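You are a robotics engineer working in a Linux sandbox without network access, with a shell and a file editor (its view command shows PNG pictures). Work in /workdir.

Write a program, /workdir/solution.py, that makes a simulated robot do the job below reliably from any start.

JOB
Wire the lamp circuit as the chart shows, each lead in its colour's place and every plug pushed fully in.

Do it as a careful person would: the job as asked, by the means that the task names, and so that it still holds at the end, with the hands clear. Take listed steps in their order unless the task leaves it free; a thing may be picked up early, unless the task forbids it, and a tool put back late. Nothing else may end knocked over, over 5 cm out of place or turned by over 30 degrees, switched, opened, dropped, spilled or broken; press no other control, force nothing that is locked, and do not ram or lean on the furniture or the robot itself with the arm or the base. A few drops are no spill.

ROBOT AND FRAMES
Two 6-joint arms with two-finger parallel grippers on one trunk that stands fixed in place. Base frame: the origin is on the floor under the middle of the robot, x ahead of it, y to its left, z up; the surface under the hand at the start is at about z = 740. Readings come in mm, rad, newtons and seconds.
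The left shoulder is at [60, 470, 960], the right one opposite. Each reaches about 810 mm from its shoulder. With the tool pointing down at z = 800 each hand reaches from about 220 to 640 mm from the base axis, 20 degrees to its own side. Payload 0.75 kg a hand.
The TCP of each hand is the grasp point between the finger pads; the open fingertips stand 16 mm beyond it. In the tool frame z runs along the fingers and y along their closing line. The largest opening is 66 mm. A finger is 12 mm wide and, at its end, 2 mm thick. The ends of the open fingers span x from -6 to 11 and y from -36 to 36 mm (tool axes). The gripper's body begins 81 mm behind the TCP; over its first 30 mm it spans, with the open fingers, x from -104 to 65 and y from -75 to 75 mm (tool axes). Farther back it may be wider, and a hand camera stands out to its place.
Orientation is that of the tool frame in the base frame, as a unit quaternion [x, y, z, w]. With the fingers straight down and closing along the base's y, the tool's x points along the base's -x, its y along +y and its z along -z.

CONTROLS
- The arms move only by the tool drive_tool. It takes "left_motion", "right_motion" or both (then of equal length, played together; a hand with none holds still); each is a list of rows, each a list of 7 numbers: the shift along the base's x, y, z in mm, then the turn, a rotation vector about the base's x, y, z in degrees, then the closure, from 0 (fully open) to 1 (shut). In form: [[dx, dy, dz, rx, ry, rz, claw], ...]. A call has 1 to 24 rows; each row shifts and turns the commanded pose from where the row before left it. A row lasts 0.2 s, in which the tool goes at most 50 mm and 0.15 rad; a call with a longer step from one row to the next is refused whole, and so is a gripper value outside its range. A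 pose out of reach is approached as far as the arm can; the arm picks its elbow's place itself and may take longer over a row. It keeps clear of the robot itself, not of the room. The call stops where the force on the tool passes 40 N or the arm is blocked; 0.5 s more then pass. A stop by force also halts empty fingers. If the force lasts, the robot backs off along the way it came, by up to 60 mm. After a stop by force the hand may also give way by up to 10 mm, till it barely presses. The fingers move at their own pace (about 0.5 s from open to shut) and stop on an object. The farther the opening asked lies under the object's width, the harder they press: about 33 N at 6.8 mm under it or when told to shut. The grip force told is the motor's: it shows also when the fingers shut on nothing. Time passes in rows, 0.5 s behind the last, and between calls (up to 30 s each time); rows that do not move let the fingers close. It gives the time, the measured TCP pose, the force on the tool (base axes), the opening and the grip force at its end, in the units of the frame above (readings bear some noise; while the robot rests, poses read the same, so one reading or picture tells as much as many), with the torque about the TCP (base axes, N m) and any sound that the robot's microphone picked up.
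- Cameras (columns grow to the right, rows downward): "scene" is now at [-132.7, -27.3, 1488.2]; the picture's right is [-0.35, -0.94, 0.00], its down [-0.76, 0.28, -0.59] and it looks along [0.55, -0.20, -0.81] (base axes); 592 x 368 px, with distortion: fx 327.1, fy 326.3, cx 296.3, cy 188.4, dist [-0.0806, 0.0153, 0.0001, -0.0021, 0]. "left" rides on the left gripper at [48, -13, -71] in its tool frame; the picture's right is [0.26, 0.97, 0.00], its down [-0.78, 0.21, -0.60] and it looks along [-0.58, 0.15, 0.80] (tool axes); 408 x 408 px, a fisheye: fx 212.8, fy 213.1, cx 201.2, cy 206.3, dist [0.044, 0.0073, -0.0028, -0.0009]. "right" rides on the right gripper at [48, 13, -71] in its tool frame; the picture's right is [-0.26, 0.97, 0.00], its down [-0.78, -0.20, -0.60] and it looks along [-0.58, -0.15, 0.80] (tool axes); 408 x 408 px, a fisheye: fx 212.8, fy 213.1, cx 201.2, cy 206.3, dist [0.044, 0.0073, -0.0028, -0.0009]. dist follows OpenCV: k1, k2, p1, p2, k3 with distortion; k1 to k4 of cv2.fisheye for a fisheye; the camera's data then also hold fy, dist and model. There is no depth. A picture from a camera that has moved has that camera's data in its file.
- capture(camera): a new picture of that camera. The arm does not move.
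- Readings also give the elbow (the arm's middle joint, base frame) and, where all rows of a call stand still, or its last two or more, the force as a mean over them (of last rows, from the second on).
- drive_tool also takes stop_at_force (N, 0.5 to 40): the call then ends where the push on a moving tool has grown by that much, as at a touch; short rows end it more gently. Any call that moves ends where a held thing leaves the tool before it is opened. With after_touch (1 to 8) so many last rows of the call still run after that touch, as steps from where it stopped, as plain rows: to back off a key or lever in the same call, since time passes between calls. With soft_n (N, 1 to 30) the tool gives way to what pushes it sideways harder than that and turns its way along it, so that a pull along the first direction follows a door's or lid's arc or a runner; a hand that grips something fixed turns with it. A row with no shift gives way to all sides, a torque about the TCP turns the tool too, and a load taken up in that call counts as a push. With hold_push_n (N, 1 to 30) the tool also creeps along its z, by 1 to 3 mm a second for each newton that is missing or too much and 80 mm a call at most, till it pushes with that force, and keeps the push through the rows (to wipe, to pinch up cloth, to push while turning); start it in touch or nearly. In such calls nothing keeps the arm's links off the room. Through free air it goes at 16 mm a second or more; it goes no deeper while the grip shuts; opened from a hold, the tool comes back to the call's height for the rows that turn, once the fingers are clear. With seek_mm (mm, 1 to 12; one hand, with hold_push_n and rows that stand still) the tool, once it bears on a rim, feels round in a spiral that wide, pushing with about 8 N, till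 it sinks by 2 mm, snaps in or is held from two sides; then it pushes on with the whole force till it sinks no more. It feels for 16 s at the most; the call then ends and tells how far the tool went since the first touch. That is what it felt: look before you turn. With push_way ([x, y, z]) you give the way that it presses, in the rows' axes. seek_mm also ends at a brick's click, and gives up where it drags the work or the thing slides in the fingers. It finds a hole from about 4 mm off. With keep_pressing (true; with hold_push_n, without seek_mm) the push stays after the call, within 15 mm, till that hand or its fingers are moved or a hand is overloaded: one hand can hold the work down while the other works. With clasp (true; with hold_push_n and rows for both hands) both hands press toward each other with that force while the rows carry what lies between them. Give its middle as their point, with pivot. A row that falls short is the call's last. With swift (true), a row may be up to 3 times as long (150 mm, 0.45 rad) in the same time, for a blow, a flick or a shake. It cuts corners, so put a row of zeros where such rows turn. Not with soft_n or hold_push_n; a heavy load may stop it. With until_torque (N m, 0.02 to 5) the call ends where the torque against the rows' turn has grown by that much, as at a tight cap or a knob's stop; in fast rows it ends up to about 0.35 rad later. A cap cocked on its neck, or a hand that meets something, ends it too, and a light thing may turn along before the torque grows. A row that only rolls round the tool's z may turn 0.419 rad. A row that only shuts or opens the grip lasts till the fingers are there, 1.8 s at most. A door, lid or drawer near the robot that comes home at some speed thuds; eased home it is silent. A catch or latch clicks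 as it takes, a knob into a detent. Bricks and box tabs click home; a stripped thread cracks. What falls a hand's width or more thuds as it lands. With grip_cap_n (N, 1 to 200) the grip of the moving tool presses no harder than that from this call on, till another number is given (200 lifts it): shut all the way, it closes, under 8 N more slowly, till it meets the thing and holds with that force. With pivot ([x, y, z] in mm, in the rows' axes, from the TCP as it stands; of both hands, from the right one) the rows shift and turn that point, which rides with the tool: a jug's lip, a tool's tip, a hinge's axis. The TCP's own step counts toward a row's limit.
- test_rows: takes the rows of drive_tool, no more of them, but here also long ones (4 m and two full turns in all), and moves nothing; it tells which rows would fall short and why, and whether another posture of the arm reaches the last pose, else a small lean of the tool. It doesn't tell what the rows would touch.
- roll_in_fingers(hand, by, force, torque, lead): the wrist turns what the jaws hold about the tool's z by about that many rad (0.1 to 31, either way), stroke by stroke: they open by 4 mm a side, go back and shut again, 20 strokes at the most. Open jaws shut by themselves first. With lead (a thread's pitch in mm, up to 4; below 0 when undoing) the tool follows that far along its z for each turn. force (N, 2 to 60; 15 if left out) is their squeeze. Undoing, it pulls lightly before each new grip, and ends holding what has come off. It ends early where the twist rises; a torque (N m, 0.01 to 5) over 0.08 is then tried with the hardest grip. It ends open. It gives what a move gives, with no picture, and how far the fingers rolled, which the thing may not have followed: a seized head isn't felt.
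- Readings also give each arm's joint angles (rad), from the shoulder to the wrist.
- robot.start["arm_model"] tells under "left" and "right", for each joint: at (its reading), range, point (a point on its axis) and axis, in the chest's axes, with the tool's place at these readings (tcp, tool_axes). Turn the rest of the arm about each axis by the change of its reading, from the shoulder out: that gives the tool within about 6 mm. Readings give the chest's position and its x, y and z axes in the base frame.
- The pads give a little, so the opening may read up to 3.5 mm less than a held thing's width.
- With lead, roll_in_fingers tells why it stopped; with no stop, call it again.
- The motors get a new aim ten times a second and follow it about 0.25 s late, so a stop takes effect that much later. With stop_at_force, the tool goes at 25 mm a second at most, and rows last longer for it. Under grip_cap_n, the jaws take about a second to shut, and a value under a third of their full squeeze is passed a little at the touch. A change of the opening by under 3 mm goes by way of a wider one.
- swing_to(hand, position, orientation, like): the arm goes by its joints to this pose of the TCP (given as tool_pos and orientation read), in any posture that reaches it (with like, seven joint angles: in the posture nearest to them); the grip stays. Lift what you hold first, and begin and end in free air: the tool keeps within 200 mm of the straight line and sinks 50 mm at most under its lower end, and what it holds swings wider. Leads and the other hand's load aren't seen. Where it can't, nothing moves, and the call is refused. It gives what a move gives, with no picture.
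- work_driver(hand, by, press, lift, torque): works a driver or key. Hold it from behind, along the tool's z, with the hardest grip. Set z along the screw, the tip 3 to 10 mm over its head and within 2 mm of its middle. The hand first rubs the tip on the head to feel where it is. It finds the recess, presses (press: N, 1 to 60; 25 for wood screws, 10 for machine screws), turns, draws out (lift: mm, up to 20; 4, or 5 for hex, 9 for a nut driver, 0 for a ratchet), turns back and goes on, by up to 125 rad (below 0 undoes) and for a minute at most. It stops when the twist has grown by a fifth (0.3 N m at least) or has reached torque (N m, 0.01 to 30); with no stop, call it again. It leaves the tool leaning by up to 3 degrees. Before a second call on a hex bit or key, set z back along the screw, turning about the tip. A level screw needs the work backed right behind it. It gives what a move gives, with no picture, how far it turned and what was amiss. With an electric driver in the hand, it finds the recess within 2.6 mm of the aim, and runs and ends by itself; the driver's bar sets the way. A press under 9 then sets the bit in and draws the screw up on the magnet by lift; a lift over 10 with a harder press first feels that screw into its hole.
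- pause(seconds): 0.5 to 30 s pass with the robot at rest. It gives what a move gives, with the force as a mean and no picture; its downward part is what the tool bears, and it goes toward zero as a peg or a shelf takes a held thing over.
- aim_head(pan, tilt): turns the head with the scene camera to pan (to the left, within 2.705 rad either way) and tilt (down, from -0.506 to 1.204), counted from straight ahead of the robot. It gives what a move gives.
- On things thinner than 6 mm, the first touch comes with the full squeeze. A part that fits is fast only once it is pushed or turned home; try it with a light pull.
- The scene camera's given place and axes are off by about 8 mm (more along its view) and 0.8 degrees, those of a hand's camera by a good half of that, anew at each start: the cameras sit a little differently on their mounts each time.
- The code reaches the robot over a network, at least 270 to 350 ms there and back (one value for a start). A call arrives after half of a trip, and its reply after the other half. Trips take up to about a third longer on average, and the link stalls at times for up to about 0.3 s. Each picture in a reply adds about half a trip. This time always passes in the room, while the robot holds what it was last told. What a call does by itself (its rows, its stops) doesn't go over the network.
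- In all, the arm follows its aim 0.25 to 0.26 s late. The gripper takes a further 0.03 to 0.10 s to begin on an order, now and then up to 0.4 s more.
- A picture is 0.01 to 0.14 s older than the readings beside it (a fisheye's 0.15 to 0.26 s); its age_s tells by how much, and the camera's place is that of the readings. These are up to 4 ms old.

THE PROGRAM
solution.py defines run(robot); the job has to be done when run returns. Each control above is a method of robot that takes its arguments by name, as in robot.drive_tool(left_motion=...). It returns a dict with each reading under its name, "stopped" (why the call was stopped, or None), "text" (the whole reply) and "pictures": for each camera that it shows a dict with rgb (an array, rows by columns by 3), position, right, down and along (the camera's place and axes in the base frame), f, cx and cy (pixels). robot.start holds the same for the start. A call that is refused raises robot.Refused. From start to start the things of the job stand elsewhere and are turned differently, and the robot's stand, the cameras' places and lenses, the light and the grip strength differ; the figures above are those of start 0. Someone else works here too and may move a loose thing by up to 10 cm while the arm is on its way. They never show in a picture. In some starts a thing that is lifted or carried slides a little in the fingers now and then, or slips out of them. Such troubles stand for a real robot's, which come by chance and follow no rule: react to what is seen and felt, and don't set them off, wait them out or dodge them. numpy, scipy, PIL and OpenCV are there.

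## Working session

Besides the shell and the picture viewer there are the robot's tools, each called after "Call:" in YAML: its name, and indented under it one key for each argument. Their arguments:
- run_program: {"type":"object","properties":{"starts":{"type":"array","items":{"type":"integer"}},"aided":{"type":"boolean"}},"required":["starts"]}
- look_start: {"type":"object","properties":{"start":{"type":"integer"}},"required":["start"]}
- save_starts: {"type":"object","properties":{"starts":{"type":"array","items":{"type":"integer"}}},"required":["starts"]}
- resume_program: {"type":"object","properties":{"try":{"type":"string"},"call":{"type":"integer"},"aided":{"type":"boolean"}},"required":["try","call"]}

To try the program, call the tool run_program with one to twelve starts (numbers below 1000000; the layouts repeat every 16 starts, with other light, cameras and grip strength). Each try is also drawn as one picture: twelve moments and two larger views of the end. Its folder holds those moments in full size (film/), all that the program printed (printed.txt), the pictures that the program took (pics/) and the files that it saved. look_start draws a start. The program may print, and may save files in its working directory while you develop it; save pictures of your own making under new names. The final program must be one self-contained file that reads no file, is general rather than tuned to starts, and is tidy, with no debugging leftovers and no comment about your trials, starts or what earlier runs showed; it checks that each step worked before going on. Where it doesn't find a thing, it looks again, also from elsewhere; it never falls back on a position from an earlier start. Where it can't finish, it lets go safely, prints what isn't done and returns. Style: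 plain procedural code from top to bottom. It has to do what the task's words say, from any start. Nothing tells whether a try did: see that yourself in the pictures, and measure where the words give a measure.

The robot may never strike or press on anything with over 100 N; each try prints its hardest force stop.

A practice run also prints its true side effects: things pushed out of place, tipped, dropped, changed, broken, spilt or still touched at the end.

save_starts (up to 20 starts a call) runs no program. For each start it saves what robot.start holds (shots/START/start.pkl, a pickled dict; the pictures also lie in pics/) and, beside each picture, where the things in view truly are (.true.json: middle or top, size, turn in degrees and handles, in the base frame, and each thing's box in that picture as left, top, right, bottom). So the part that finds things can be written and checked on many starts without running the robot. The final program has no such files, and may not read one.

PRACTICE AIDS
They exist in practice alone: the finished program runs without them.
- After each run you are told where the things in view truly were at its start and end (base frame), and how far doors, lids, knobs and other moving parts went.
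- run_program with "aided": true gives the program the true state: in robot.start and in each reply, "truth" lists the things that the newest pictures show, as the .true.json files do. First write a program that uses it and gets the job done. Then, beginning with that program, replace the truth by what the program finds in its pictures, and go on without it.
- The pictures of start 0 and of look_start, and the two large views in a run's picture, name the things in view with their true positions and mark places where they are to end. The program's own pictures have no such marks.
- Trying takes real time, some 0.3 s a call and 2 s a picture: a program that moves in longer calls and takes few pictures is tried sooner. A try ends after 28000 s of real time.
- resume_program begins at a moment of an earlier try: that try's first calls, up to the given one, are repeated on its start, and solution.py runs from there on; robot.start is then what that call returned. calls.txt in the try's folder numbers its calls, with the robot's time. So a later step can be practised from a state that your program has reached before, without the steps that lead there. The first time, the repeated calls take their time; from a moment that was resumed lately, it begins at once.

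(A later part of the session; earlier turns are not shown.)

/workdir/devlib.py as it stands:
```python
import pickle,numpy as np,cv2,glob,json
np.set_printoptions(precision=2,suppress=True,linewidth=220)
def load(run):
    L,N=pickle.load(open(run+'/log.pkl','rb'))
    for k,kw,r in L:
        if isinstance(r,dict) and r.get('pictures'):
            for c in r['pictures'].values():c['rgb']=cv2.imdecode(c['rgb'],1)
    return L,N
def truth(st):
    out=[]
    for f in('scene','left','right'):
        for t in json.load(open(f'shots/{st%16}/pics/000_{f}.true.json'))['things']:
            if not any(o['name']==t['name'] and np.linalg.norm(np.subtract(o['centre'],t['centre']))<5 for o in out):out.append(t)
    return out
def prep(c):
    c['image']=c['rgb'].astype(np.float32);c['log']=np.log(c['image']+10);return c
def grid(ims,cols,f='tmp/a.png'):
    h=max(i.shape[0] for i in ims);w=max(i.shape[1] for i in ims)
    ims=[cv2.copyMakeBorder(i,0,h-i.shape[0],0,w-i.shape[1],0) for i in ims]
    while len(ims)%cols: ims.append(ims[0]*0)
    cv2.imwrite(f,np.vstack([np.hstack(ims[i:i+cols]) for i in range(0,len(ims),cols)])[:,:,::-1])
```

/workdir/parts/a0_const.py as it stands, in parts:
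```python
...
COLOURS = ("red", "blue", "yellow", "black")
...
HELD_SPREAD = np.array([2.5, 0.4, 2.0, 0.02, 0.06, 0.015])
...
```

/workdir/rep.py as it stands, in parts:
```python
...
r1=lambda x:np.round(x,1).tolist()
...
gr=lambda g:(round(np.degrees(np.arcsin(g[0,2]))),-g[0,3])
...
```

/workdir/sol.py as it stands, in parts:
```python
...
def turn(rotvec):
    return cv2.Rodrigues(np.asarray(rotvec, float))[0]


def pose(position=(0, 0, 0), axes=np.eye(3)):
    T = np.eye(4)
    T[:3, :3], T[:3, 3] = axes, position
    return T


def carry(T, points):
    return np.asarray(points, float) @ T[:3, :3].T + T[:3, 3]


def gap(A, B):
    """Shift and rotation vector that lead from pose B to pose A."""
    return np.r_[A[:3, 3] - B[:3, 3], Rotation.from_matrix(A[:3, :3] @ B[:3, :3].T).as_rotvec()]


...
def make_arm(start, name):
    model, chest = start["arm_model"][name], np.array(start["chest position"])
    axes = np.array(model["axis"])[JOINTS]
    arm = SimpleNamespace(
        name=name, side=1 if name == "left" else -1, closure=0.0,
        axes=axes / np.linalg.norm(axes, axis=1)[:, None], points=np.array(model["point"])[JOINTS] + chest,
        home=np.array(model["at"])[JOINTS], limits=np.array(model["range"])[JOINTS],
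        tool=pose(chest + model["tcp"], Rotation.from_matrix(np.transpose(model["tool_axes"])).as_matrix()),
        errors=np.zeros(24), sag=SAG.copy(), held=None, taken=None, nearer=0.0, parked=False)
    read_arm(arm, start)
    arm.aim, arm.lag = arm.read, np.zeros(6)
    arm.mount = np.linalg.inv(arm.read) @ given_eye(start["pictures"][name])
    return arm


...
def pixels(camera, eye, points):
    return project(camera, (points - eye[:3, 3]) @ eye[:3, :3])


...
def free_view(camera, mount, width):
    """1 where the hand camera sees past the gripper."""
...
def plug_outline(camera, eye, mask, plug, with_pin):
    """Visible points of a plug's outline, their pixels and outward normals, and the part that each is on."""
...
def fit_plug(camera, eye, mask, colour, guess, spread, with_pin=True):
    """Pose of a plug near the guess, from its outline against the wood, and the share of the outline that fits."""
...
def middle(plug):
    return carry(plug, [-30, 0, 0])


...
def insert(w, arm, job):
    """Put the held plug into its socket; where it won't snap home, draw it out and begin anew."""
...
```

View /workdir/tmp/a.png

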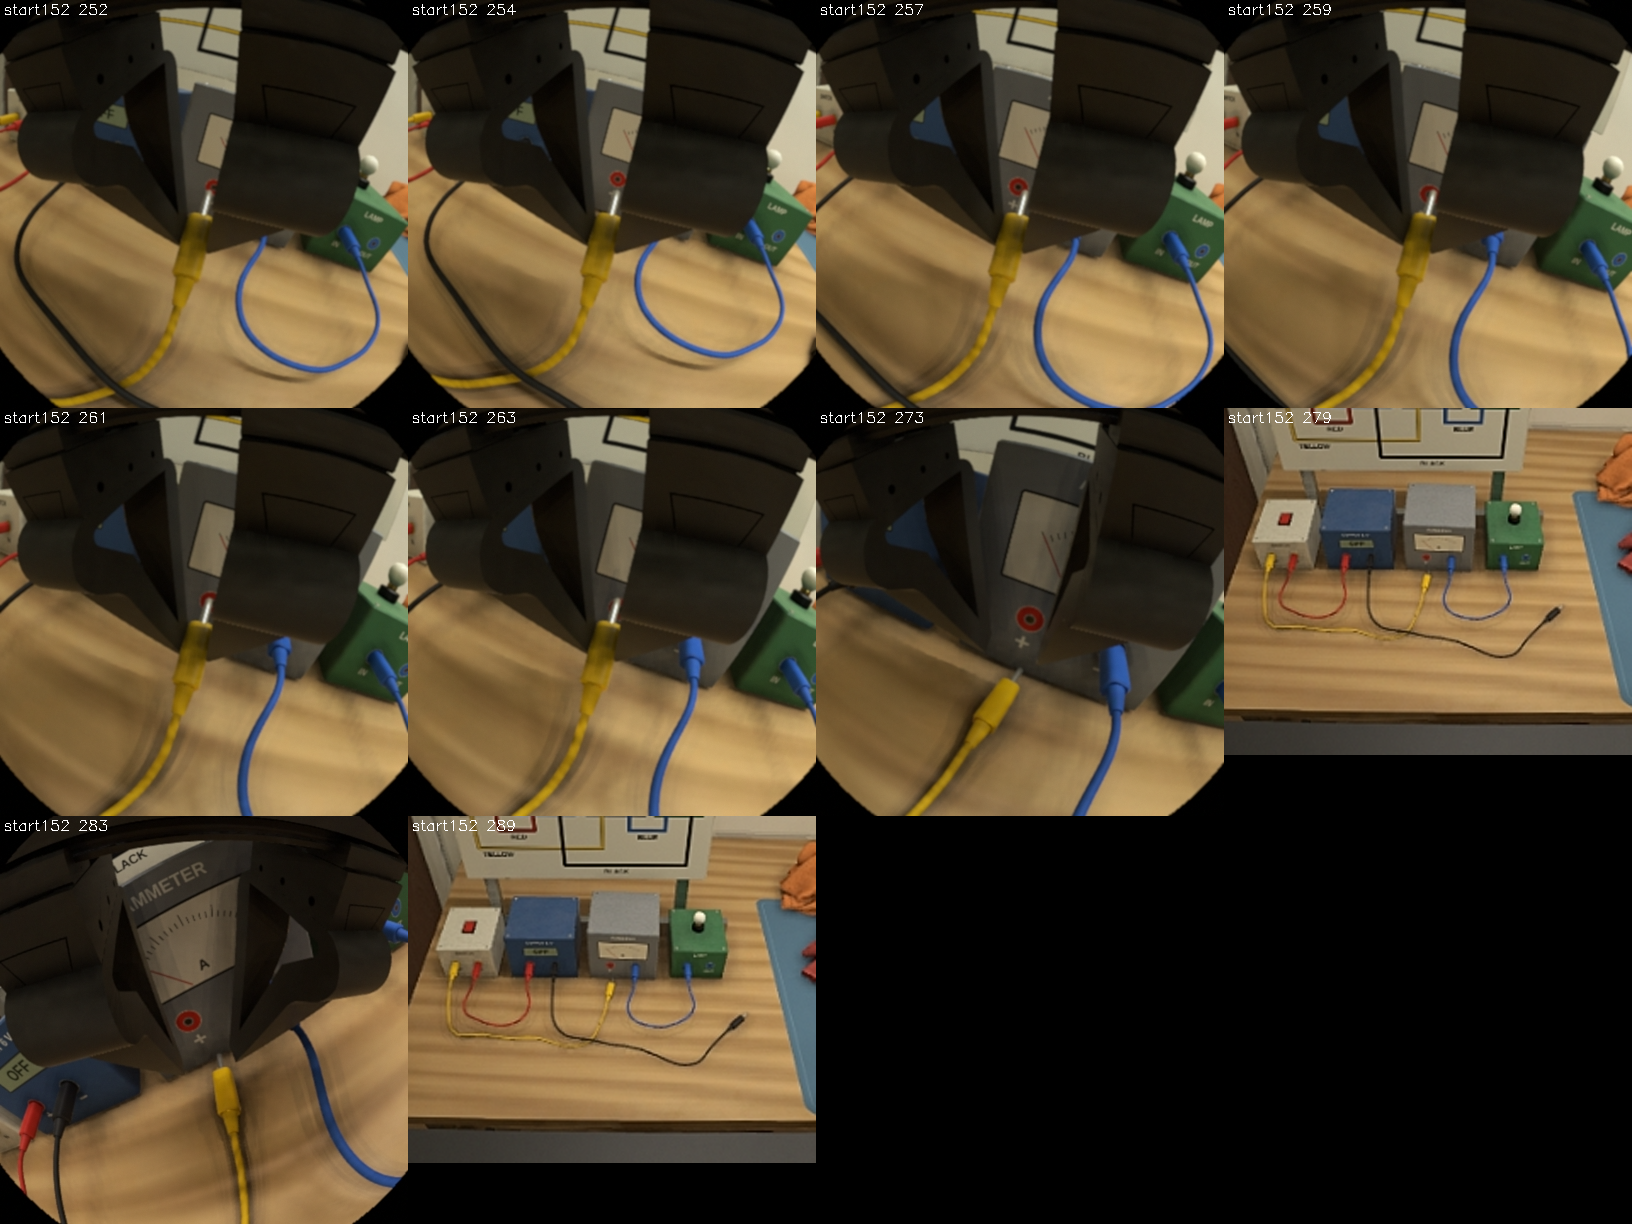

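```bash
cd /workdir; cat > tmp/heldov.py <<'E'
import sys; sys.path.insert(0,'/workdir')
from rep import *
ims=[]
for spec in sys.argv[1:]:
    run,rng=spec.split(':');a,b=map(int,rng.split('-'))
    L,N=load('runs/'+run)
    for i,t,k in N:
        if t=='look':lk=k
        if t=='held' and a<=i<=b:
            c=prep(L[i][2]['pictures'][lk['arm']]);mount=lk['mount']
            im=cv2.resize(c['rgb'],None,fx=4,fy=4,interpolation=cv2.INTER_CUBIC);im=np.clip(im*1.5,0,255).astype(np.uint8)
            mask=free_view(c,mount,lk['width'])
            for T,col in((k['before'],(0,255,255)),(k['held'],(255,0,255))):
                p,uv,n,parts=plug_outline(c,mount,np.ones_like(mask),T,True)
                for u in uv:cv2.circle(im,tuple(np.int32(u*4+1.5)),1,col,-1)
            u=pixels(c,mount,carry(k['held'],[-25,0,0]))*4
            im=np.ascontiguousarray(im[int(u[1])-330:int(u[1])+270,int(u[0])-170:int(u[0])+170][::-1,::-1]);cv2.putText(im,'%d %.2f'%(i,k['share']),(3,14),0,0.5,(255,255,255),1);ims.append(im)
grid(ims,4)
E
python3 tmp/heldov.py 026_start152:252-263 026_start152:330-340
```

```text
(no output)
```

View /workdir/tmp/a.png

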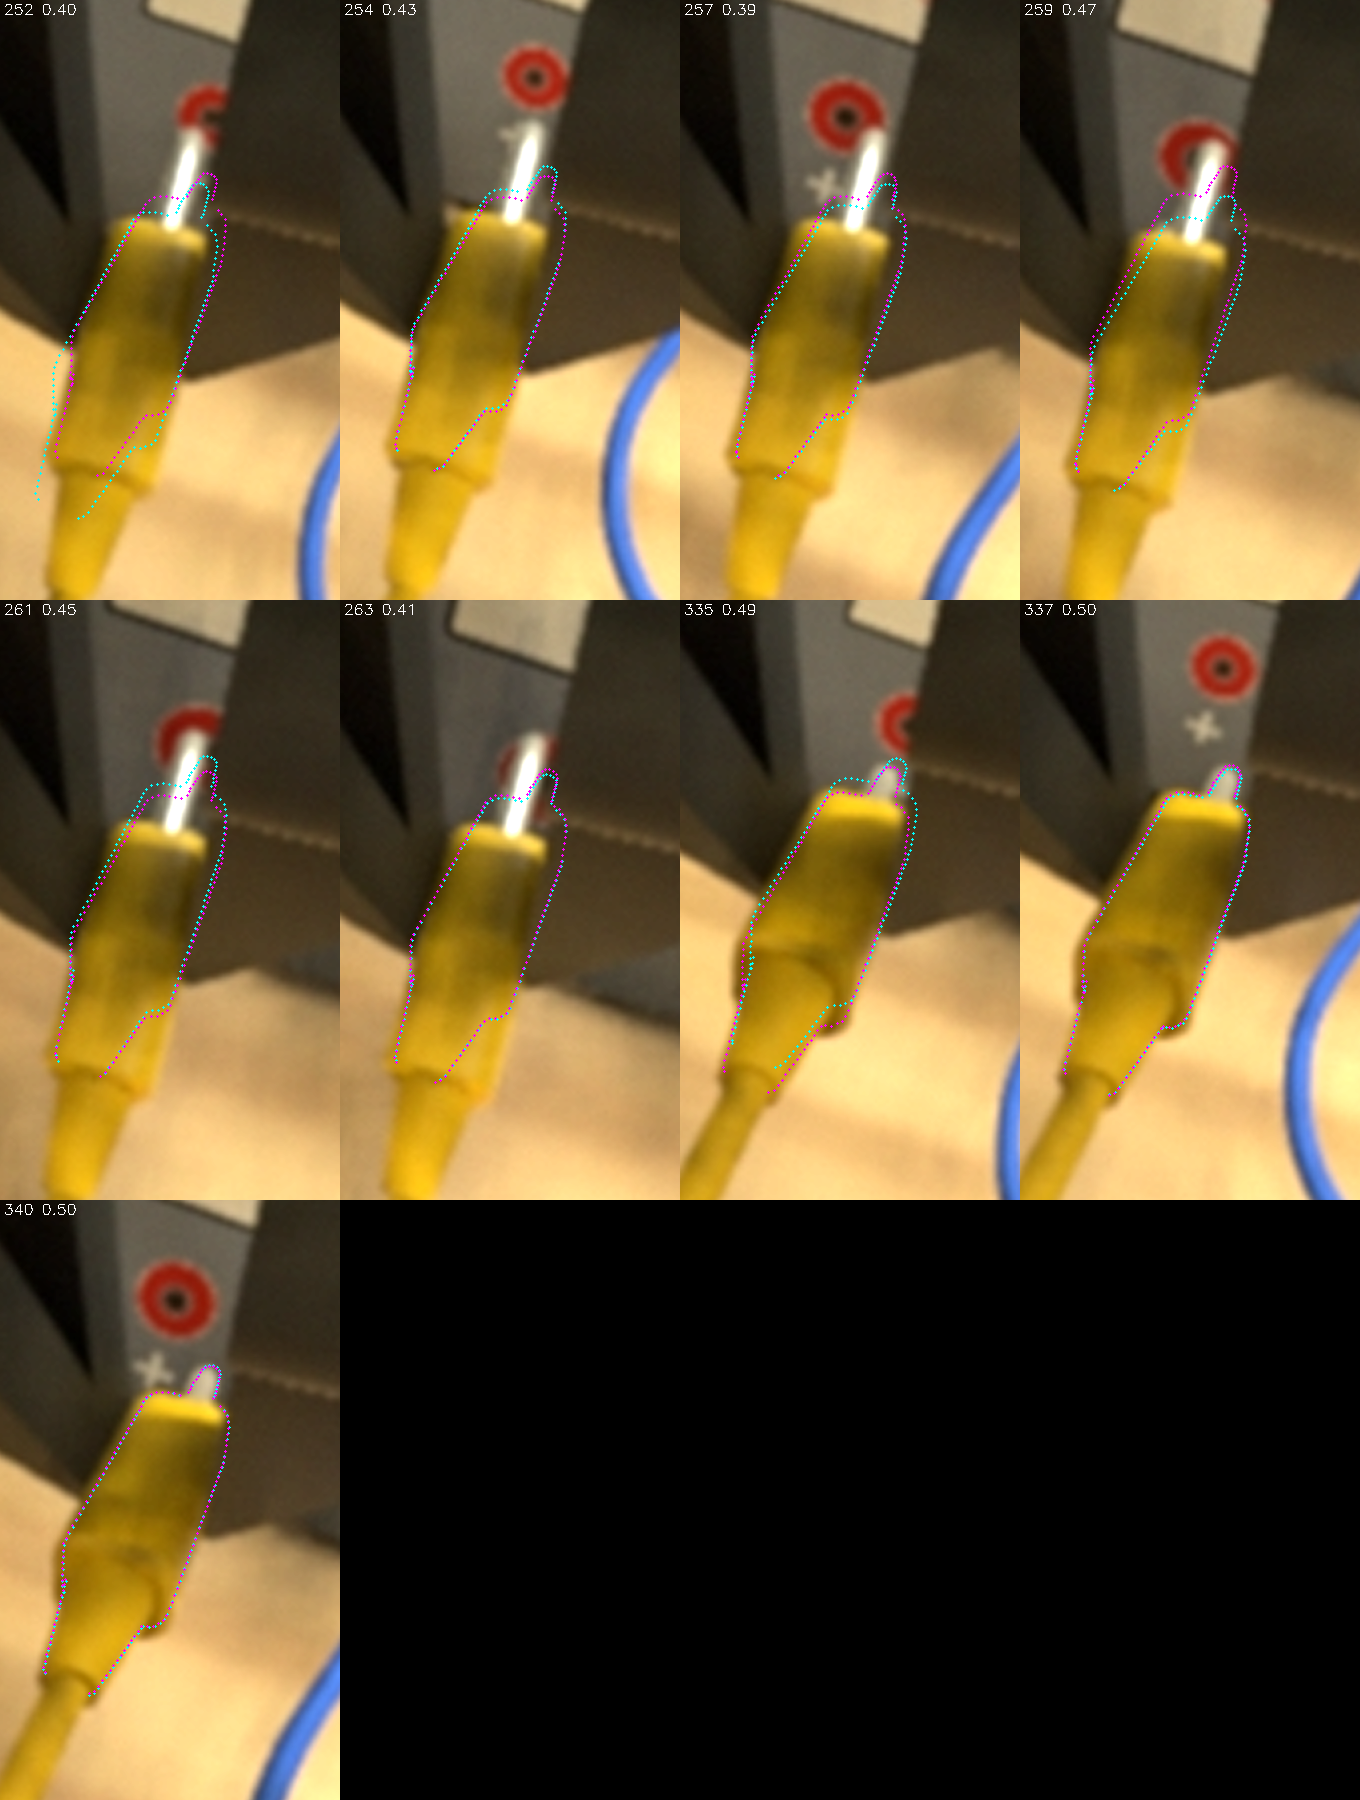

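```bash
cd /workdir; cat > tmp/heldall.py <<'E'
import sys; sys.path.insert(0,'/workdir')
from rep import *
import os
out=[];shares=[]
for run in sorted(os.listdir('runs')):
    if run[:3] not in sys.argv[1:]: continue
    try:L,N=pickle.load(open('runs/'+run+'/log.pkl','rb'))
    except Exception: continue
    for i,t,k in N:
        if t=='look':lk=k
        if t=='shut':taken=k['held'];first=i
        if t=='held':
            shares.append((k['colour'],k['share']))
            if k['share']<0.62:
                c=dict(L[i][2]['pictures'][lk['arm']]);c['rgb']=cv2.imdecode(c['rgb'],1);prep(c);mount=lk['mount']
                mask=free_view(c,mount,lk['width'])
                fits=[]
                for slide in(-6,0,6):
                    for tipped in(-0.75,-0.5,-0.25,0):
                        g=taken@pose([slide-34,0,0],turn([0,tipped,0]))@pose([34,0,0])
                        h,s=fit_plug(c,mount,mask,k['colour'],g,HELD_SPREAD);fits.append((s,h,slide,tipped))
                out.append(dict(run=run,i=i,first=first,col=k['colour'],share=k['share'],held=k['held'],taken=taken,fits=fits))
pickle.dump((out,shares),open('tmp/heldall_%s.pkl'%sys.argv[1],'wb'))
print(len(out),len(shares))
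E
(time python3 tmp/heldall.py 025 026) 2>&1 | tail -4 & (time python3 tmp/heldall.py 019 020 017) 2>&1 | tail -4; wait
cat > tmp/heldall2.py <<'E'
import sys; sys.path.insert(0,'/workdir')
from rep import *
out,shares=[],[]
for f in('025','019'):
    o,s=pickle.load(open('tmp/heldall_%s.pkl'%f,'rb'));out+=o;shares+=s
for col in COLOURS:print(col,np.percentile([s for c,s in shares if c==col],[1,5,25,50,75]))
pit=lambda h,t:np.degrees(gap(np.linalg.inv(t)@h,np.eye(4))[4])
same=[]
for o in out:
    s,h,sl,tp=max(o['fits'],key=lambda f:f[0])
    d=pit(h,o['held'])
    if abs(d)>6 or s>o['share']+0.1:print(o['run'],o['i'],o['first'],o['col'],'%.2f -> %.2f'%(o['share'],s),'pitch %.0f -> %.0f'%(pit(o['held'],o['taken']),pit(h,o['taken'])),sl,tp)
    else:same.append((o['share'],s))
print(len(same),np.percentile(np.array(same)[:,0],[0,5,25,50]))
E
python3 tmp/heldall2.py
```

```text
real	3m12.209s
user	3m8.352s
sys	0m2.296s

real	3m57.515s
user	3m53.139s
sys	0m2.807s
red [0.56 0.61 0.68 0.77 0.84]
blue [0.44 0.48 0.57 0.64 0.72]
yellow [0.39 0.45 0.56 0.64 0.7 ]
black [0.49 0.57 0.65 0.71 0.77]
025_start144 186 179 yellow 0.57 -> 0.71 pitch 1 -> -2 6 0
025_start144 255 248 yellow 0.49 -> 0.59 pitch -2 -> 4 6 0
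025_start145 135 130 blue 0.46 -> 0.58 pitch -1 -> -2 6 0
025_start145 200 196 yellow 0.59 -> 0.69 pitch -2 -> -1 6 0
025_start149 359 349 yellow 0.61 -> 0.67 pitch -2 -> -9 0 -0.25
025_start150 107 100 blue 0.59 -> 0.70 pitch -3 -> -3 6 0
025_start150 137 132 blue 0.41 -> 0.48 pitch -1 -> -14 6 -0.25
025_start150 139 132 blue 0.45 -> 0.59 pitch -4 -> -7 0 -0.25
025_start151 298 287 yellow 0.41 -> 0.52 pitch -1 -> 0 6 0
025_start152 349 342 yellow 0.44 -> 0.49 pitch -2 -> -8 0 -0.25
025_start152 353 342 yellow 0.52 -> 0.53 pitch -3 -> -10 0 -0.25
025_start153 134 129 blue 0.43 -> 0.55 pitch 1 -> 1 -6 0
025_start153 136 129 blue 0.48 -> 0.58 pitch 1 -> 1 -6 0
025_start153 138 129 blue 0.39 -> 0.50 pitch -1 -> 2 -6 0
025_start153 319 315 yellow 0.47 -> 0.58 pitch 2 -> 3 6 0
025_start153 326 315 yellow 0.45 -> 0.55 pitch -1 -> 2 6 0
025_start155 146 141 blue 0.52 -> 0.58 pitch 1 -> -11 0 -0.25
025_start155 148 141 blue 0.48 -> 0.58 pitch 1 -> -13 0 -0.25
025_start155 150 141 blue 0.52 -> 0.56 pitch 1 -> -11 0 -0.25
025_start155 152 141 blue 0.52 -> 0.55 pitch 1 -> -11 0 -0.25
025_start155 162 141 blue 0.48 -> 0.57 pitch 2 -> -10 0 -0.25
025_start155 166 141 blue 0.51 -> 0.58 pitch 2 -> -10 6 -0.25
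025_start155 168 141 blue 0.53 -> 0.57 pitch 2 -> -11 0 -0.25
025_start158 116 109 blue 0.61 -> 0.72 pitch -1 -> -0 6 0
025_start158 185 176 yellow 0.50 -> 0.67 pitch 3 -> 0 6 0
025_start158 249 244 yellow 0.48 -> 0.49 pitch -1 -> -10 6 -0.25
025_start159 109 107 blue 0.48 -> 0.59 pitch -0 -> -1 6 0
025_start159 148 139 blue 0.40 -> 0.41 pitch -0 -> -10 0 -0.25
025_start159 201 172 yellow 0.56 -> 0.62 pitch 2 -> -6 -6 -0.25
026_start149 112 108 blue 0.60 -> 0.64 pitch -5 -> -15 0 -0.25
026_start149 115 108 blue 0.60 -> 0.66 pitch -4 -> -18 0 -0.25
026_start149 117 108 blue 0.56 -> 0.61 pitch -3 -> -28 -6 -0.5
026_start149 119 108 blue 0.57 -> 0.66 pitch -7 -> -26 -6 -0.5
026_start149 151 146 blue 0.56 -> 0.61 pitch 2 -> -13 6 -0.25
026_start149 157 146 blue 0.48 -> 0.53 pitch 2 -> -8 0 -0.25
026_start152 181 172 yellow 0.61 -> 0.73 pitch 2 -> 1 6 0
026_start152 252 250 yellow 0.40 -> 0.67 pitch 1 -> -43 -6 -0.75
026_start152 254 250 yellow 0.43 -> 0.62 pitch 3 -> -30 0 -0.5
026_start152 257 250 yellow 0.39 -> 0.53 pitch 1 -> -20 0 -0.25
026_start152 259 250 yellow 0.47 -> 0.48 pitch -2 -> -10 6 -0.25
026_start152 261 250 yellow 0.45 -> 0.54 pitch 1 -> -19 0 -0.25
026_start152 263 250 yellow 0.41 -> 0.53 pitch -0 -> -18 0 -0.25
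026_start153 320 316 yellow 0.48 -> 0.62 pitch 2 -> 3 6 0
026_start160 212 205 black 0.58 -> 0.62 pitch -3 -> -10 0 -0.25
026_start160 286 275 yellow 0.53 -> 0.65 pitch -1 -> -1 6 0
026_start161 182 173 yellow 0.53 -> 0.67 pitch 2 -> 2 6 0
026_start162 316 295 black 0.53 -> 0.55 pitch 2 -> -5 0 -0.25
026_start163 209 207 yellow 0.46 -> 0.54 pitch -5 -> -26 0 -0.5
026_start163 211 207 yellow 0.47 -> 0.60 pitch -4 -> -26 0 -0.5
026_start163 216 207 yellow 0.40 -> 0.57 pitch -1 -> -24 0 -0.5
026_start163 377 366 yellow 0.55 -> 0.74 pitch -5 -> 2 -6 0
026_start166 243 216 red 0.59 -> 0.69 pitch -3 -> -7 0 -0.25
026_start166 412 374 yellow 0.40 -> 0.53 pitch 2 -> 2 6 0
026_start174 117 115 blue 0.43 -> 0.44 pitch 1 -> -9 0 -0.25
026_start174 120 115 blue 0.41 -> 0.52 pitch 1 -> 1 6 0
026_start174 219 214 yellow 0.39 -> 0.52 pitch 3 -> 2 6 0
026_start174 223 214 yellow 0.41 -> 0.58 pitch -2 -> -1 6 0
026_start174 225 214 yellow 0.46 -> 0.59 pitch -2 -> -1 6 0
026_start174 290 288 black 0.50 -> 0.50 pitch 1 -> -6 0 -0.25
017_start102 126 121 blue 0.50 -> 0.49 pitch -2 -> -9 0 -0.25
017_start103 144 135 blue 0.57 -> 0.61 pitch -0 -> -9 0 -0.25
017_start104 164 155 blue 0.62 -> 0.63 pitch -6 -> -13 6 -0.25
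017_start105 144 133 blue 0.48 -> 0.54 pitch -0 -> -9 0 -0.25
017_start107 87 85 red 0.62 -> 0.69 pitch -8 -> -19 -6 -0.5
017_start109 287 282 yellow 0.49 -> 0.50 pitch -2 -> -11 6 -0.25
017_start110 301 290 yellow 0.62 -> 0.51 pitch 13 -> -2 6 0
017_start110 360 353 black 0.58 -> 0.69 pitch -3 -> -5 0 -0.25
017_start111 158 153 blue 0.61 -> 0.67 pitch -1 -> -9 6 -0.25
017_start111 338 334 yellow 0.52 -> 0.60 pitch -8 -> -1 6 0
017_start96 452 425 yellow 0.56 -> 0.53 pitch 7 -> -1 0 0
017_start96 454 425 yellow 0.57 -> 0.65 pitch 5 -> -5 6 0
017_start96 480 425 yellow 0.58 -> 0.56 pitch 8 -> -8 0 -0.25
017_start96 482 425 yellow 0.58 -> 0.62 pitch 5 -> -4 0 0
017_start97 113 106 blue 0.62 -> 0.57 pitch 10 -> -8 0 -0.25
017_start97 117 106 blue 0.51 -> 0.54 pitch 8 -> -0 6 0
017_start97 136 106 blue 0.47 -> 0.63 pitch 20 -> 3 6 0
017_start97 138 106 blue 0.47 -> 0.54 pitch 19 -> 5 0 0
017_start97 141 106 blue 0.46 -> 0.52 pitch 20 -> 1 6 0
017_start97 143 106 blue 0.44 -> 0.57 pitch 20 -> 2 6 0
017_start97 145 106 blue 0.55 -> 0.45 pitch 21 -> 2 6 0
017_start97 147 106 blue 0.44 -> 0.47 pitch 21 -> 3 0 0
017_start97 159 106 blue 0.50 -> 0.48 pitch 20 -> 6 -6 0
017_start97 161 106 blue 0.51 -> 0.58 pitch 20 -> 4 6 0
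017_start97 164 106 blue 0.47 -> 0.53 pitch 22 -> 2 6 0
017_start97 497 490 yellow 0.56 -> 0.44 pitch 9 -> -0 0 0
017_start97 501 490 yellow 0.56 -> 0.67 pitch 5 -> 1 6 0
019_start112 211 200 yellow 0.54 -> 0.65 pitch -0 -> -13 6 -0.25
019_start112 229 200 yellow 0.56 -> 0.59 pitch -1 -> -13 6 -0.25
019_start113 176 174 yellow 0.54 -> 0.80 pitch -3 -> 0 -6 0
019_start116 185 178 yellow 0.59 -> 0.63 pitch 1 -> -12 -6 -0.25
019_start117 149 138 blue 0.46 -> 0.53 pitch -0 -> -10 6 -0.25
019_start117 242 237 black 0.49 -> 0.61 pitch -3 -> 1 -6 0
019_start118 172 165 blue 0.49 -> 0.58 pitch 2 -> -11 6 -0.25
019_start118 207 200 yellow 0.58 -> 0.75 pitch -1 -> -6 0 -0.25
019_start118 349 340 yellow 0.36 -> 0.48 pitch -0 -> -1 6 0
019_start120 184 177 yellow 0.54 -> 0.66 pitch 1 -> -1 6 0
019_start123 245 240 yellow 0.56 -> 0.64 pitch -2 -> -11 6 -0.25
019_start123 247 240 yellow 0.55 -> 0.65 pitch -3 -> -5 0 -0.25
019_start124 233 195 yellow 0.62 -> 0.72 pitch -1 -> -7 0 -0.25
019_start124 357 348 yellow 0.56 -> 0.67 pitch -0 -> -4 0 -0.25
019_start126 157 155 blue 0.54 -> 0.64 pitch -3 -> -16 -6 -0.25
019_start126 255 253 yellow 0.42 -> 0.53 pitch 2 -> 3 6 0
019_start127 237 235 black 0.49 -> 0.77 pitch 4 -> 3 -6 0
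019_start127 239 235 black 0.49 -> 0.74 pitch 5 -> 3 -6 0
019_start127 241 235 black 0.47 -> 0.71 pitch 4 -> 3 -6 0
019_start127 244 235 black 0.48 -> 0.57 pitch -1 -> -7 -6 -0.25
019_start127 246 235 black 0.46 -> 0.59 pitch -1 -> 3 -6 0
019_start127 274 263 black 0.47 -> 0.59 pitch 0 -> 3 -6 0
019_start127 334 332 black 0.53 -> 0.57 pitch -3 -> 4 -6 0
019_start127 336 332 black 0.46 -> 0.62 pitch 2 -> 1 -6 0
019_start127 464 462 yellow 0.35 -> 0.49 pitch 2 -> 1 -6 0
019_start127 466 462 yellow 0.33 -> 0.53 pitch 1 -> 1 -6 0
019_start127 468 462 yellow 0.30 -> 0.49 pitch 5 -> 1 -6 0
019_start127 471 462 yellow 0.28 -> 0.40 pitch 6 -> 5 -6 0
019_start127 473 462 yellow 0.28 -> 0.49 pitch 6 -> 4 -6 0
020_start128 113 108 blue 0.58 -> 0.59 pitch 0 -> -22 0 -0.5
020_start128 144 139 blue 0.60 -> 0.71 pitch -0 -> -1 6 0
020_start129 179 177 yellow 0.61 -> 0.66 pitch 1 -> -9 -6 -0.25
020_start129 338 329 yellow 0.53 -> 0.67 pitch -0 -> -0 6 0
020_start129 356 329 yellow 0.51 -> 0.62 pitch -1 -> -1 6 0
020_start130 152 147 blue 0.52 -> 0.53 pitch 1 -> -14 0 -0.25
020_start131 223 208 black 0.61 -> 0.64 pitch -18 -> -4 6 0
020_start131 340 335 yellow 0.42 -> 0.53 pitch 0 -> 1 6 0
020_start132 381 341 yellow 0.50 -> 0.55 pitch -1 -> -7 0 -0.25
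020_start135 273 262 yellow 0.39 -> 0.53 pitch -2 -> -7 0 -0.25
020_start142 226 221 blue 0.48 -> 0.59 pitch 1 -> 0 6 0
020_start142 230 221 blue 0.58 -> 0.68 pitch -1 -> -7 6 -0.25
020_start142 258 253 blue 0.47 -> 0.63 pitch 4 -> 5 -6 0
661 [0.35 0.46 0.53 0.57]
```

```bash
cd /workdir; cat > tmp/heldall3.py <<'E'
import sys; sys.path.insert(0,'/workdir')
from rep import *
out=[]
for f in('025','019'):out+=pickle.load(open('tmp/heldall_%s.pkl'%f,'rb'))[0]
pit=lambda h,t:np.degrees(gap(np.linalg.inv(t)@h,np.eye(4))[4])
for o in out:
    s,h,sl,tp=max([f for f in o['fits'] if f[3]<-0.4],key=lambda f:f[0])
    if s>o['share']+0.0:print(o['run'],o['i'],o['first'],o['col'],'%.2f -> %.2f (%+.2f)'%(o['share'],s,s-o['share']),'pitch %.0f -> %.0f'%(pit(o['held'],o['taken']),pit(h,o['taken'])),sl,tp)
E
python3 tmp/heldall3.py; python3 tmp/heldov.py 026_start149:112-119 026_start163:209-218
```

```text
025_start145 135 130 blue 0.46 -> 0.56 (+0.09) pitch -1 -> -20 6 -0.5
025_start150 137 132 blue 0.41 -> 0.43 (+0.02) pitch -1 -> -21 0 -0.5
025_start152 346 342 yellow 0.39 -> 0.42 (+0.03) pitch -2 -> -24 0 -0.5
025_start153 134 129 blue 0.43 -> 0.45 (+0.03) pitch 1 -> -29 0 -0.5
025_start155 148 141 blue 0.48 -> 0.50 (+0.02) pitch 1 -> -19 6 -0.5
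026_start149 117 108 blue 0.56 -> 0.61 (+0.05) pitch -3 -> -28 -6 -0.5
026_start149 119 108 blue 0.57 -> 0.66 (+0.09) pitch -7 -> -26 -6 -0.5
026_start152 252 250 yellow 0.40 -> 0.67 (+0.27) pitch 1 -> -43 -6 -0.75
026_start152 254 250 yellow 0.43 -> 0.62 (+0.19) pitch 3 -> -30 0 -0.5
026_start152 257 250 yellow 0.39 -> 0.52 (+0.14) pitch 1 -> -33 -6 -0.5
026_start152 261 250 yellow 0.45 -> 0.49 (+0.04) pitch 1 -> -33 -6 -0.5
026_start152 263 250 yellow 0.41 -> 0.52 (+0.11) pitch -0 -> -33 -6 -0.5
026_start163 209 207 yellow 0.46 -> 0.54 (+0.08) pitch -5 -> -26 0 -0.5
026_start163 211 207 yellow 0.47 -> 0.60 (+0.13) pitch -4 -> -26 0 -0.5
026_start163 216 207 yellow 0.40 -> 0.57 (+0.17) pitch -1 -> -24 0 -0.5
017_start107 87 85 red 0.62 -> 0.69 (+0.07) pitch -8 -> -19 -6 -0.5
017_start111 338 334 yellow 0.52 -> 0.58 (+0.06) pitch -8 -> -15 6 -0.5
019_start126 157 155 blue 0.54 -> 0.59 (+0.05) pitch -3 -> -26 -6 -0.5
019_start127 471 462 yellow 0.28 -> 0.29 (+0.01) pitch 6 -> -26 6 -0.5
020_start128 113 108 blue 0.58 -> 0.59 (+0.02) pitch 0 -> -22 0 -0.5
020_start137 148 143 blue 0.60 -> 0.61 (+0.01) pitch -3 -> -23 -6 -0.5
```

View /workdir/tmp/a.png

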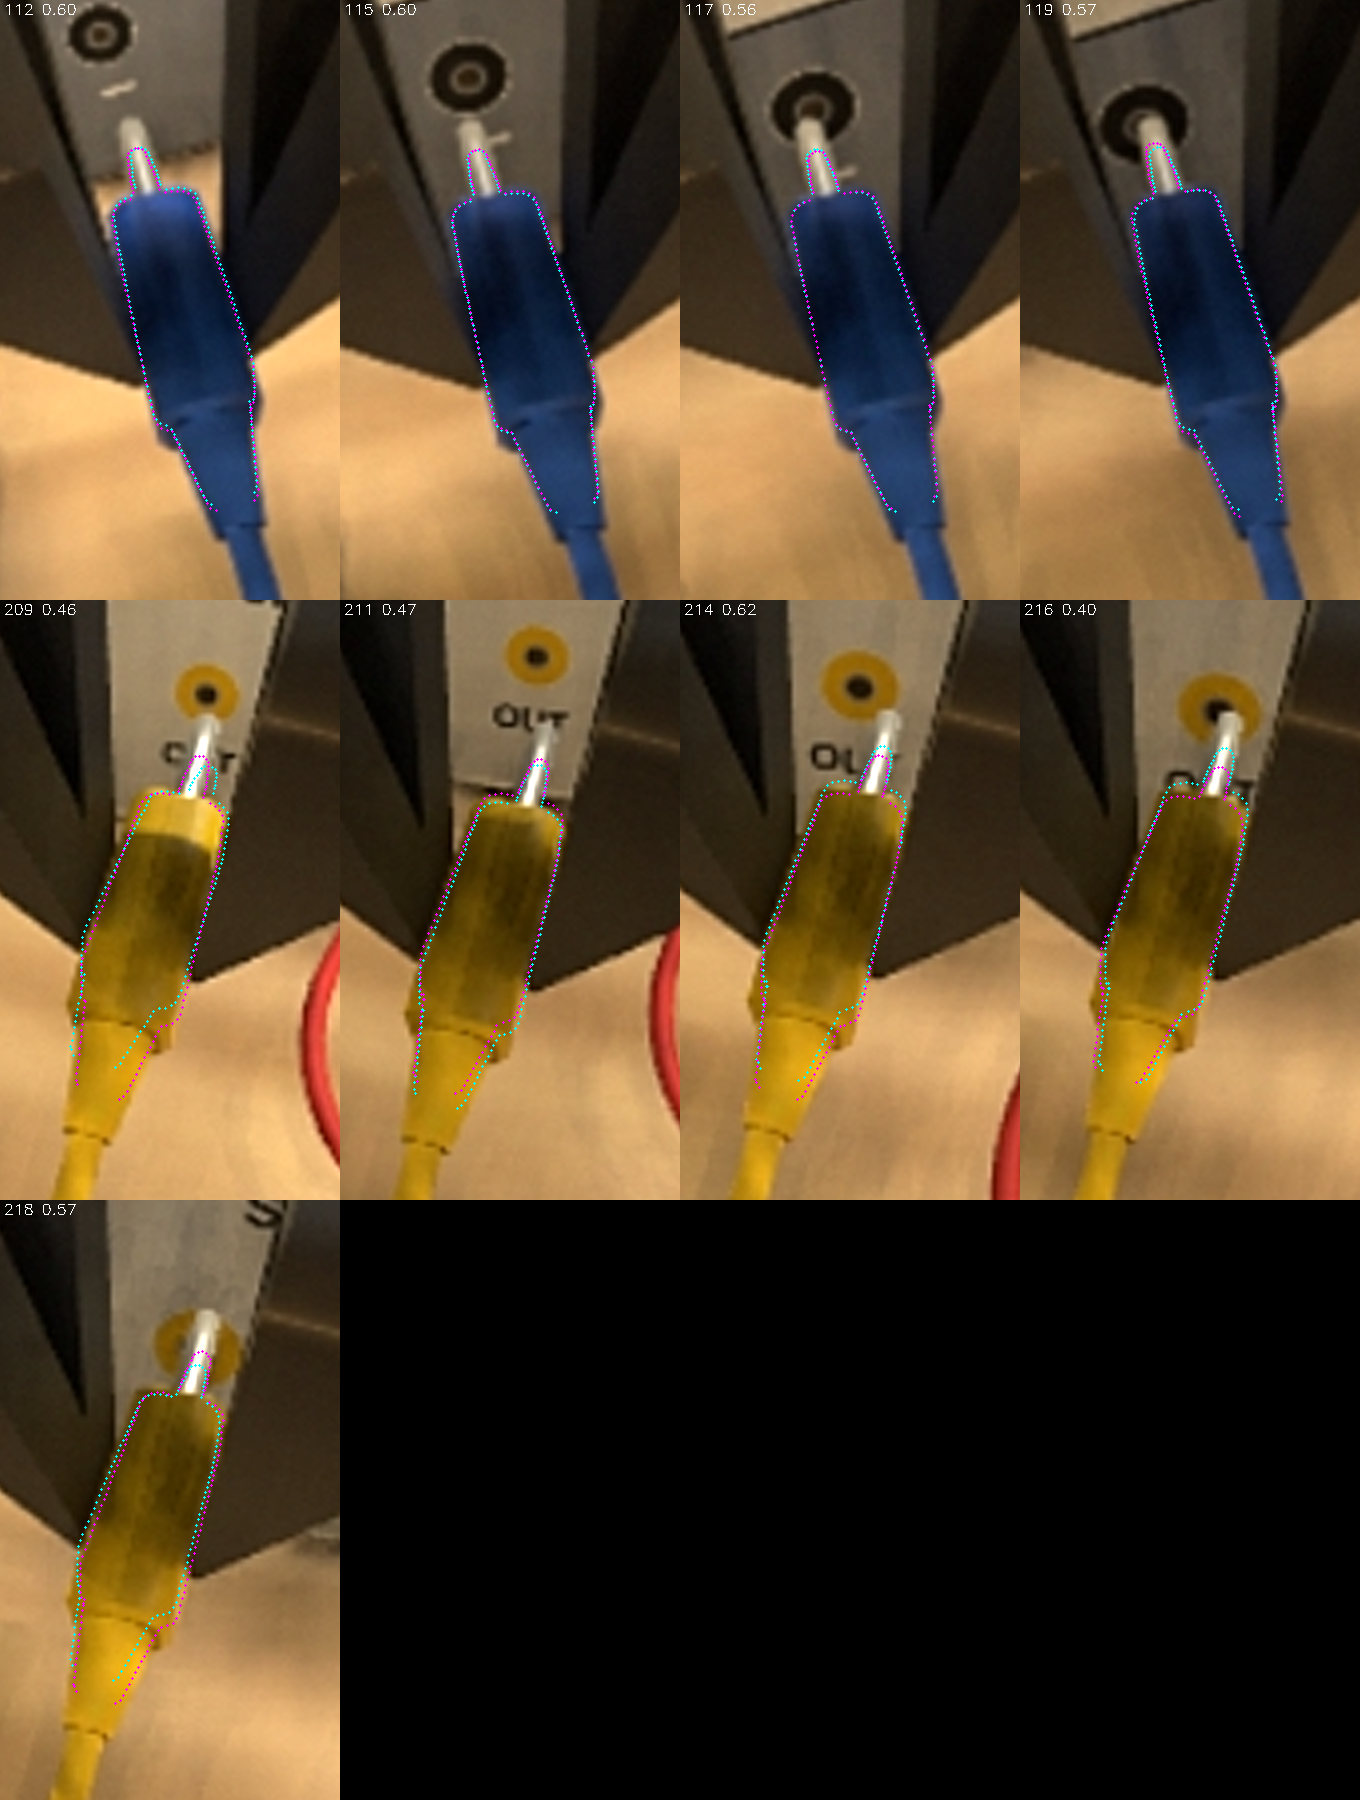

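```bash
cd /workdir; cat > tmp/eased.py <<'E'
import sys; sys.path.insert(0,'/workdir')
from rep import *
import os
for run in sorted(os.listdir('runs')):
    if run[:3] not in sys.argv[1:]: continue
    try:L,N=pickle.load(open('runs/'+run+'/log.pkl','rb'))
    except Exception: continue
    for i,t,k in N:
        if t=='plan':col,s=k['colour'],k['socket'];ret=[];pk=0;first=None;dn=[];sh=None
        if t=='way':g=gr(k['grip']);arm=k['arm'];dn=[]
        if t=='down':dn.append((i,k['e'],k['f']))
        if t=='fit':fit=k['plug']
        if t=='shut':sh=(i,k['width'])
        if t=='held' and first is None:first=(k['share'],gap(np.linalg.inv(k['before'])@k['held'],np.eye(4))[[0,2,4]]*[1,1,57])
        if t=='retaken':ret.append(r1(k['off'][[0,2,4]]))
        if t=='poke':pk+=1
        if t=='result' and first:
            rows=L[dn[-1][0]][1][arm+'_motion'];eased=np.sum(rows,0)[2]>1
            if eased or ret or k['result']!='in':print(run,sh,col,s,g[0],'EASED' if eased else '     ','ez',[r1(d[1][2]) for d in dn[3:]],'fz',[r1(d[2][2]) for d in dn[3:]],'z %.1f'%middle(fit)[2],'%.2f'%first[0],r1(first[1]),ret,pk,k['result'])
E
python3 tmp/eased.py 025 026
```

```text
025_start148 (106, 10.8) blue (2, 1) 20       ez [2.1] fz [6.3] z 743.9 0.64 [0.9, 0.0, -2.3] [[1.2, 1.9, -8.2]] 1 in
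025_start149 (175, 11.0) yellow (0, 0) 10       ez [0.9] fz [9.3] z 743.8 0.81 [1.7, -1.8, -3.2] [] 6 short
025_start150 (45, 10.7) red (0, 1) 20       ez [2.1, 1.8] fz [2.4, 8.0] z 744.1 0.81 [-0.3, 3.2, -6.1] [[-0.0, 3.3, -7.1]] 1 in
025_start154 (165, 11.1) blue (3, 0) 20       ez [1.6] fz [12.3] z 743.7 0.53 [-0.4, 1.9, -4.8] [[0.0, 2.6, -8.6]] 1 in
026_start149 (43, 11.0) red (0, 1) 15 EASED ez [1.2, 1.2] fz [17.4, 12.2] z 744.3 0.94 [0.3, -1.5, -1.2] [] 1 in
026_start149 (108, 11.1) blue (2, 1) 20       ez [1.4] fz [4.9] z 743.2 0.65 [-1.1, 0.9, -3.3] [[-2.6, 9.3, -25.4]] 1 missed
026_start149 (184, 10.8) yellow (0, 0) 15 EASED ez [0.9, 0.9] fz [17.7, 13.9] z 743.1 0.65 [2.6, -3.0, -0.0] [] 1 in
026_start149 (219, 10.9) black (3, 1) 20 EASED ez [1.2, 1.2] fz [17.1, 12.9] z 743.6 0.76 [-0.7, -1.9, 0.5] [] 1 in
026_start152 (250, 10.9) yellow (2, 0) 25       ez [1.7] fz [5.0] z 741.1 0.40 [5.3, -1.0, 1.3] [] 1 short
026_start153 (162, 10.9) yellow (0, 0) 10 EASED ez [0.8, 1.0] fz [16.8, 6.2] z 741.9 0.67 [1.6, -4.4, 3.7] [] 1 in
026_start160 (45, 11.2) red (0, 1) 10 EASED ez [0.9, 1.0] fz [14.2, 10.9] z 743.5 0.80 [-1.0, -0.5, -0.2] [] 1 in
026_start160 (205, 11.0) black (1, 1) 25       ez [1.8] fz [6.1] z 744.1 0.71 [-1.6, 0.6, -1.0] [[-2.0, 4.1, -8.7]] 3 in
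026_start160 (316, 10.9) black (3, 1) 15 EASED ez [1.3, 1.2] fz [14.3, 14.2] z 743.9 0.81 [0.6, 0.2, -3.5] [] 1 in
026_start163 (207, 10.8) yellow (0, 0) 20 EASED ez [1.3, 1.4] fz [13.6, 9.0] z 743.0 0.46 [-1.6, 2.4, -5.4] [[-1.4, 4.0, -11.7], [-1.7, 8.3, -21.2]] 1 missed
026_start164 (217, 10.7) black (3, 1) 10 EASED ez [0.9, 0.8, 0.9] fz [5.5, 15.5, 12.0] z 743.3 1.00 [-0.4, -1.6, -0.5] [] 1 in
026_start166 (167, 10.7) black (3, 1) 15 EASED ez [0.6, 0.5, 0.5] fz [5.0, 12.3, 9.6] z 743.1 0.76 [-1.1, -2.7, 1.0] [] 2 in
026_start169 (45, 10.9) red (0, 1) 10 EASED ez [0.9, 0.9] fz [14.9, 11.0] z 743.1 0.94 [-0.4, -1.2, -1.3] [] 1 in
026_start169 (254, 10.8) blue (2, 1) 30       ez [1.3] fz [6.9] z 743.4 0.76 [-0.1, 1.1, -4.6] [[-0.5, 2.0, -6.7]] 1 in
026_start171 (45, 10.9) red (0, 1) 10 EASED ez [0.1, 0.1] fz [15.6, 9.5] z 742.9 0.90 [-0.3, -2.2, -1.3] [] 1 in
026_start171 (176, 11.1) yellow (0, 0) 10 EASED ez [0.3, 0.1, 0.1] fz [5.0, 16.9, 13.8] z 743.0 0.86 [4.6, -0.5, -0.4] [] 1 in
026_start174 (115, 11.2) blue (2, 1) 20 EASED ez [1.8, 1.9] fz [15.1, 10.5] z 743.3 0.43 [-0.0, -1.1, 0.5] [] 1 in
026_start174 (254, 11.0) black (3, 1) 15 EASED ez [1.4, 1.5] fz [14.5, 6.9] z 743.2 0.82 [-0.4, -1.6, -0.8] [] 1 in
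```

```bash
cd /workdir; cat > tmp/tipstat.py <<'E'
import sys; sys.path.insert(0,'/workdir')
from rep import *
import os
R=[]
for run in sorted(os.listdir('runs')):
    if run[:3] not in sys.argv[1:]: continue
    try:L,N=pickle.load(open('runs/'+run+'/log.pkl','rb'))
    except Exception: continue
    for i,t,k in N:
        if t=='plan':col,s=k['colour'],k['socket'];ret=[];pk=0;ps=[];dn=[];sh=None;seat=0
        if t=='way':g=gr(k['grip']);arm=k['arm'];dn=[]
        if t=='down':dn.append((i,k['e'],k['f']))
        if t=='fit':fit=k['plug']
        if t=='shut':sh=k['held'];at=i
        if t=='held' and pk==0:ps.append(gap(np.linalg.inv(sh)@k['held'],np.eye(4))[4]*57)
        if t=='retaken' and pk==0:ret.append(k['off'][4])
        if t=='poke':pk+=1
        if t=='seat':seat+=1
        if t=='result' and ps:R.append((max(d[2][2] for d in dn[3:])-dn[1][2][2],np.median(ps),min(ret+[0]),pk>1,k['result']!='in',seat>0,middle(fit)[2],g[0],dn[-1][1][2],run,at,col))
A=np.array([r[:9] for r in R],float)
for lo,hi in((-9,3),(3,4),(4,5),(5,7),(7,10),(10,40)):
    m=(A[:,0]>lo)&(A[:,0]<=hi)
    if m.any():print(lo,hi,m.sum(),'pitch',np.percentile(A[m,1],[5,50,95]).round(1),'retaken',(A[m,2]<-5).sum(),'multi',A[m,3].sum(),'bad',A[m,4].sum(),'regrip',A[m,5].sum())
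for r in R:
    if r[2]<-5 or r[4]:print(np.round(np.array(r[:9],float),1),*r[9:])
E
python3 tmp/tipstat.py 017 019 020 025 026
```

```text
-9 3 3 pitch [-1.7 -0.9  0.9] retaken 0 multi 0.0 bad 2.0 regrip 2.0
3 4 80 pitch [-3.5 -1.2  1.2] retaken 3 multi 10.0 bad 2.0 regrip 1.0
4 5 103 pitch [-3.4 -1.   1.3] retaken 0 multi 19.0 bad 1.0 regrip 5.0
5 7 112 pitch [-3.3 -1.4  0.9] retaken 1 multi 15.0 bad 1.0 regrip 6.0
7 10 104 pitch [-4.3 -1.1  2.6] retaken 1 multi 13.0 bad 4.0 regrip 8.0
10 40 73 pitch [-4.9 -0.5  2.2] retaken 3 multi 4.0 bad 6.0 regrip 2.0
[ 15.5   0.3   0.    0.    1.    1.  744.2  10.    0.9] 017_start105 168 yellow
[  6.1 -13.7   0.    0.    1.    1.  743.4  20.    0.9] 017_start107 85 red
[  3.   -1.8   0.    0.    1.    1.  744.3  25.    1.6] 017_start96 231 black
[  8.1   6.    0.    1.    1.    1.  744.1  20.    1.6] 017_start97 106 blue
[ 15.8  -8.9  -7.8   0.    0.    0.  743.4  10.    0.5] 019_start123 170 yellow
[ 10.7   4.3   0.    0.    1.    0.  744.5  30.    7. ] 019_start127 235 black
[  3.5   2.1   0.    0.    1.    0.  743.3  30.    6.6] 019_start127 263 black
[ 16.    2.4   0.    0.    1.    0.  742.8  30.    6.2] 019_start127 332 black
[ 14.    5.5   0.    0.    1.    0.  742.9  20.    6.7] 019_start127 462 yellow
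[  7.1 -14.6 -15.5   0.    1.    1.  742.5  10.    0.8] 020_start131 208 black
[  7.2  -2.3   0.    0.    1.    1.  743.3  10.    1. ] 020_start132 212 black
[  4.4  -2.3   0.    0.    1.    1.  743.7  20.    1.7] 020_start142 45 red
[ 16.9  -2.6   0.    1.    1.    0.  744.2  30.    1.5] 020_start143 242 black
[  3.4  -3.5  -8.2   0.    0.    0.  743.9  20.    2.1] 025_start148 106 blue
[  7.3  -2.1   0.    1.    1.    1.  743.8  10.    0.9] 025_start149 175 yellow
[  5.6 -10.9  -7.1   0.    0.    0.  744.1  20.    1.8] 025_start150 45 red
[ 10.3  -5.3  -8.6   0.    0.    0.  743.7  20.    1.6] 025_start154 165 blue
[  3.1  -4.5 -25.4   0.    1.    0.  743.2  20.    1.4] 026_start149 108 blue
[  3.    1.1   0.    0.    1.    1.  741.1  25.    1.7] 026_start152 250 yellow
[ 11.8  -5.3 -11.7   0.    1.    0.  743.   20.    1.4] 026_start163 207 yellow
[  3.3  -6.2  -6.7   0.    0.    0.  743.4  30.    1.3] 026_start169 254 blue
```

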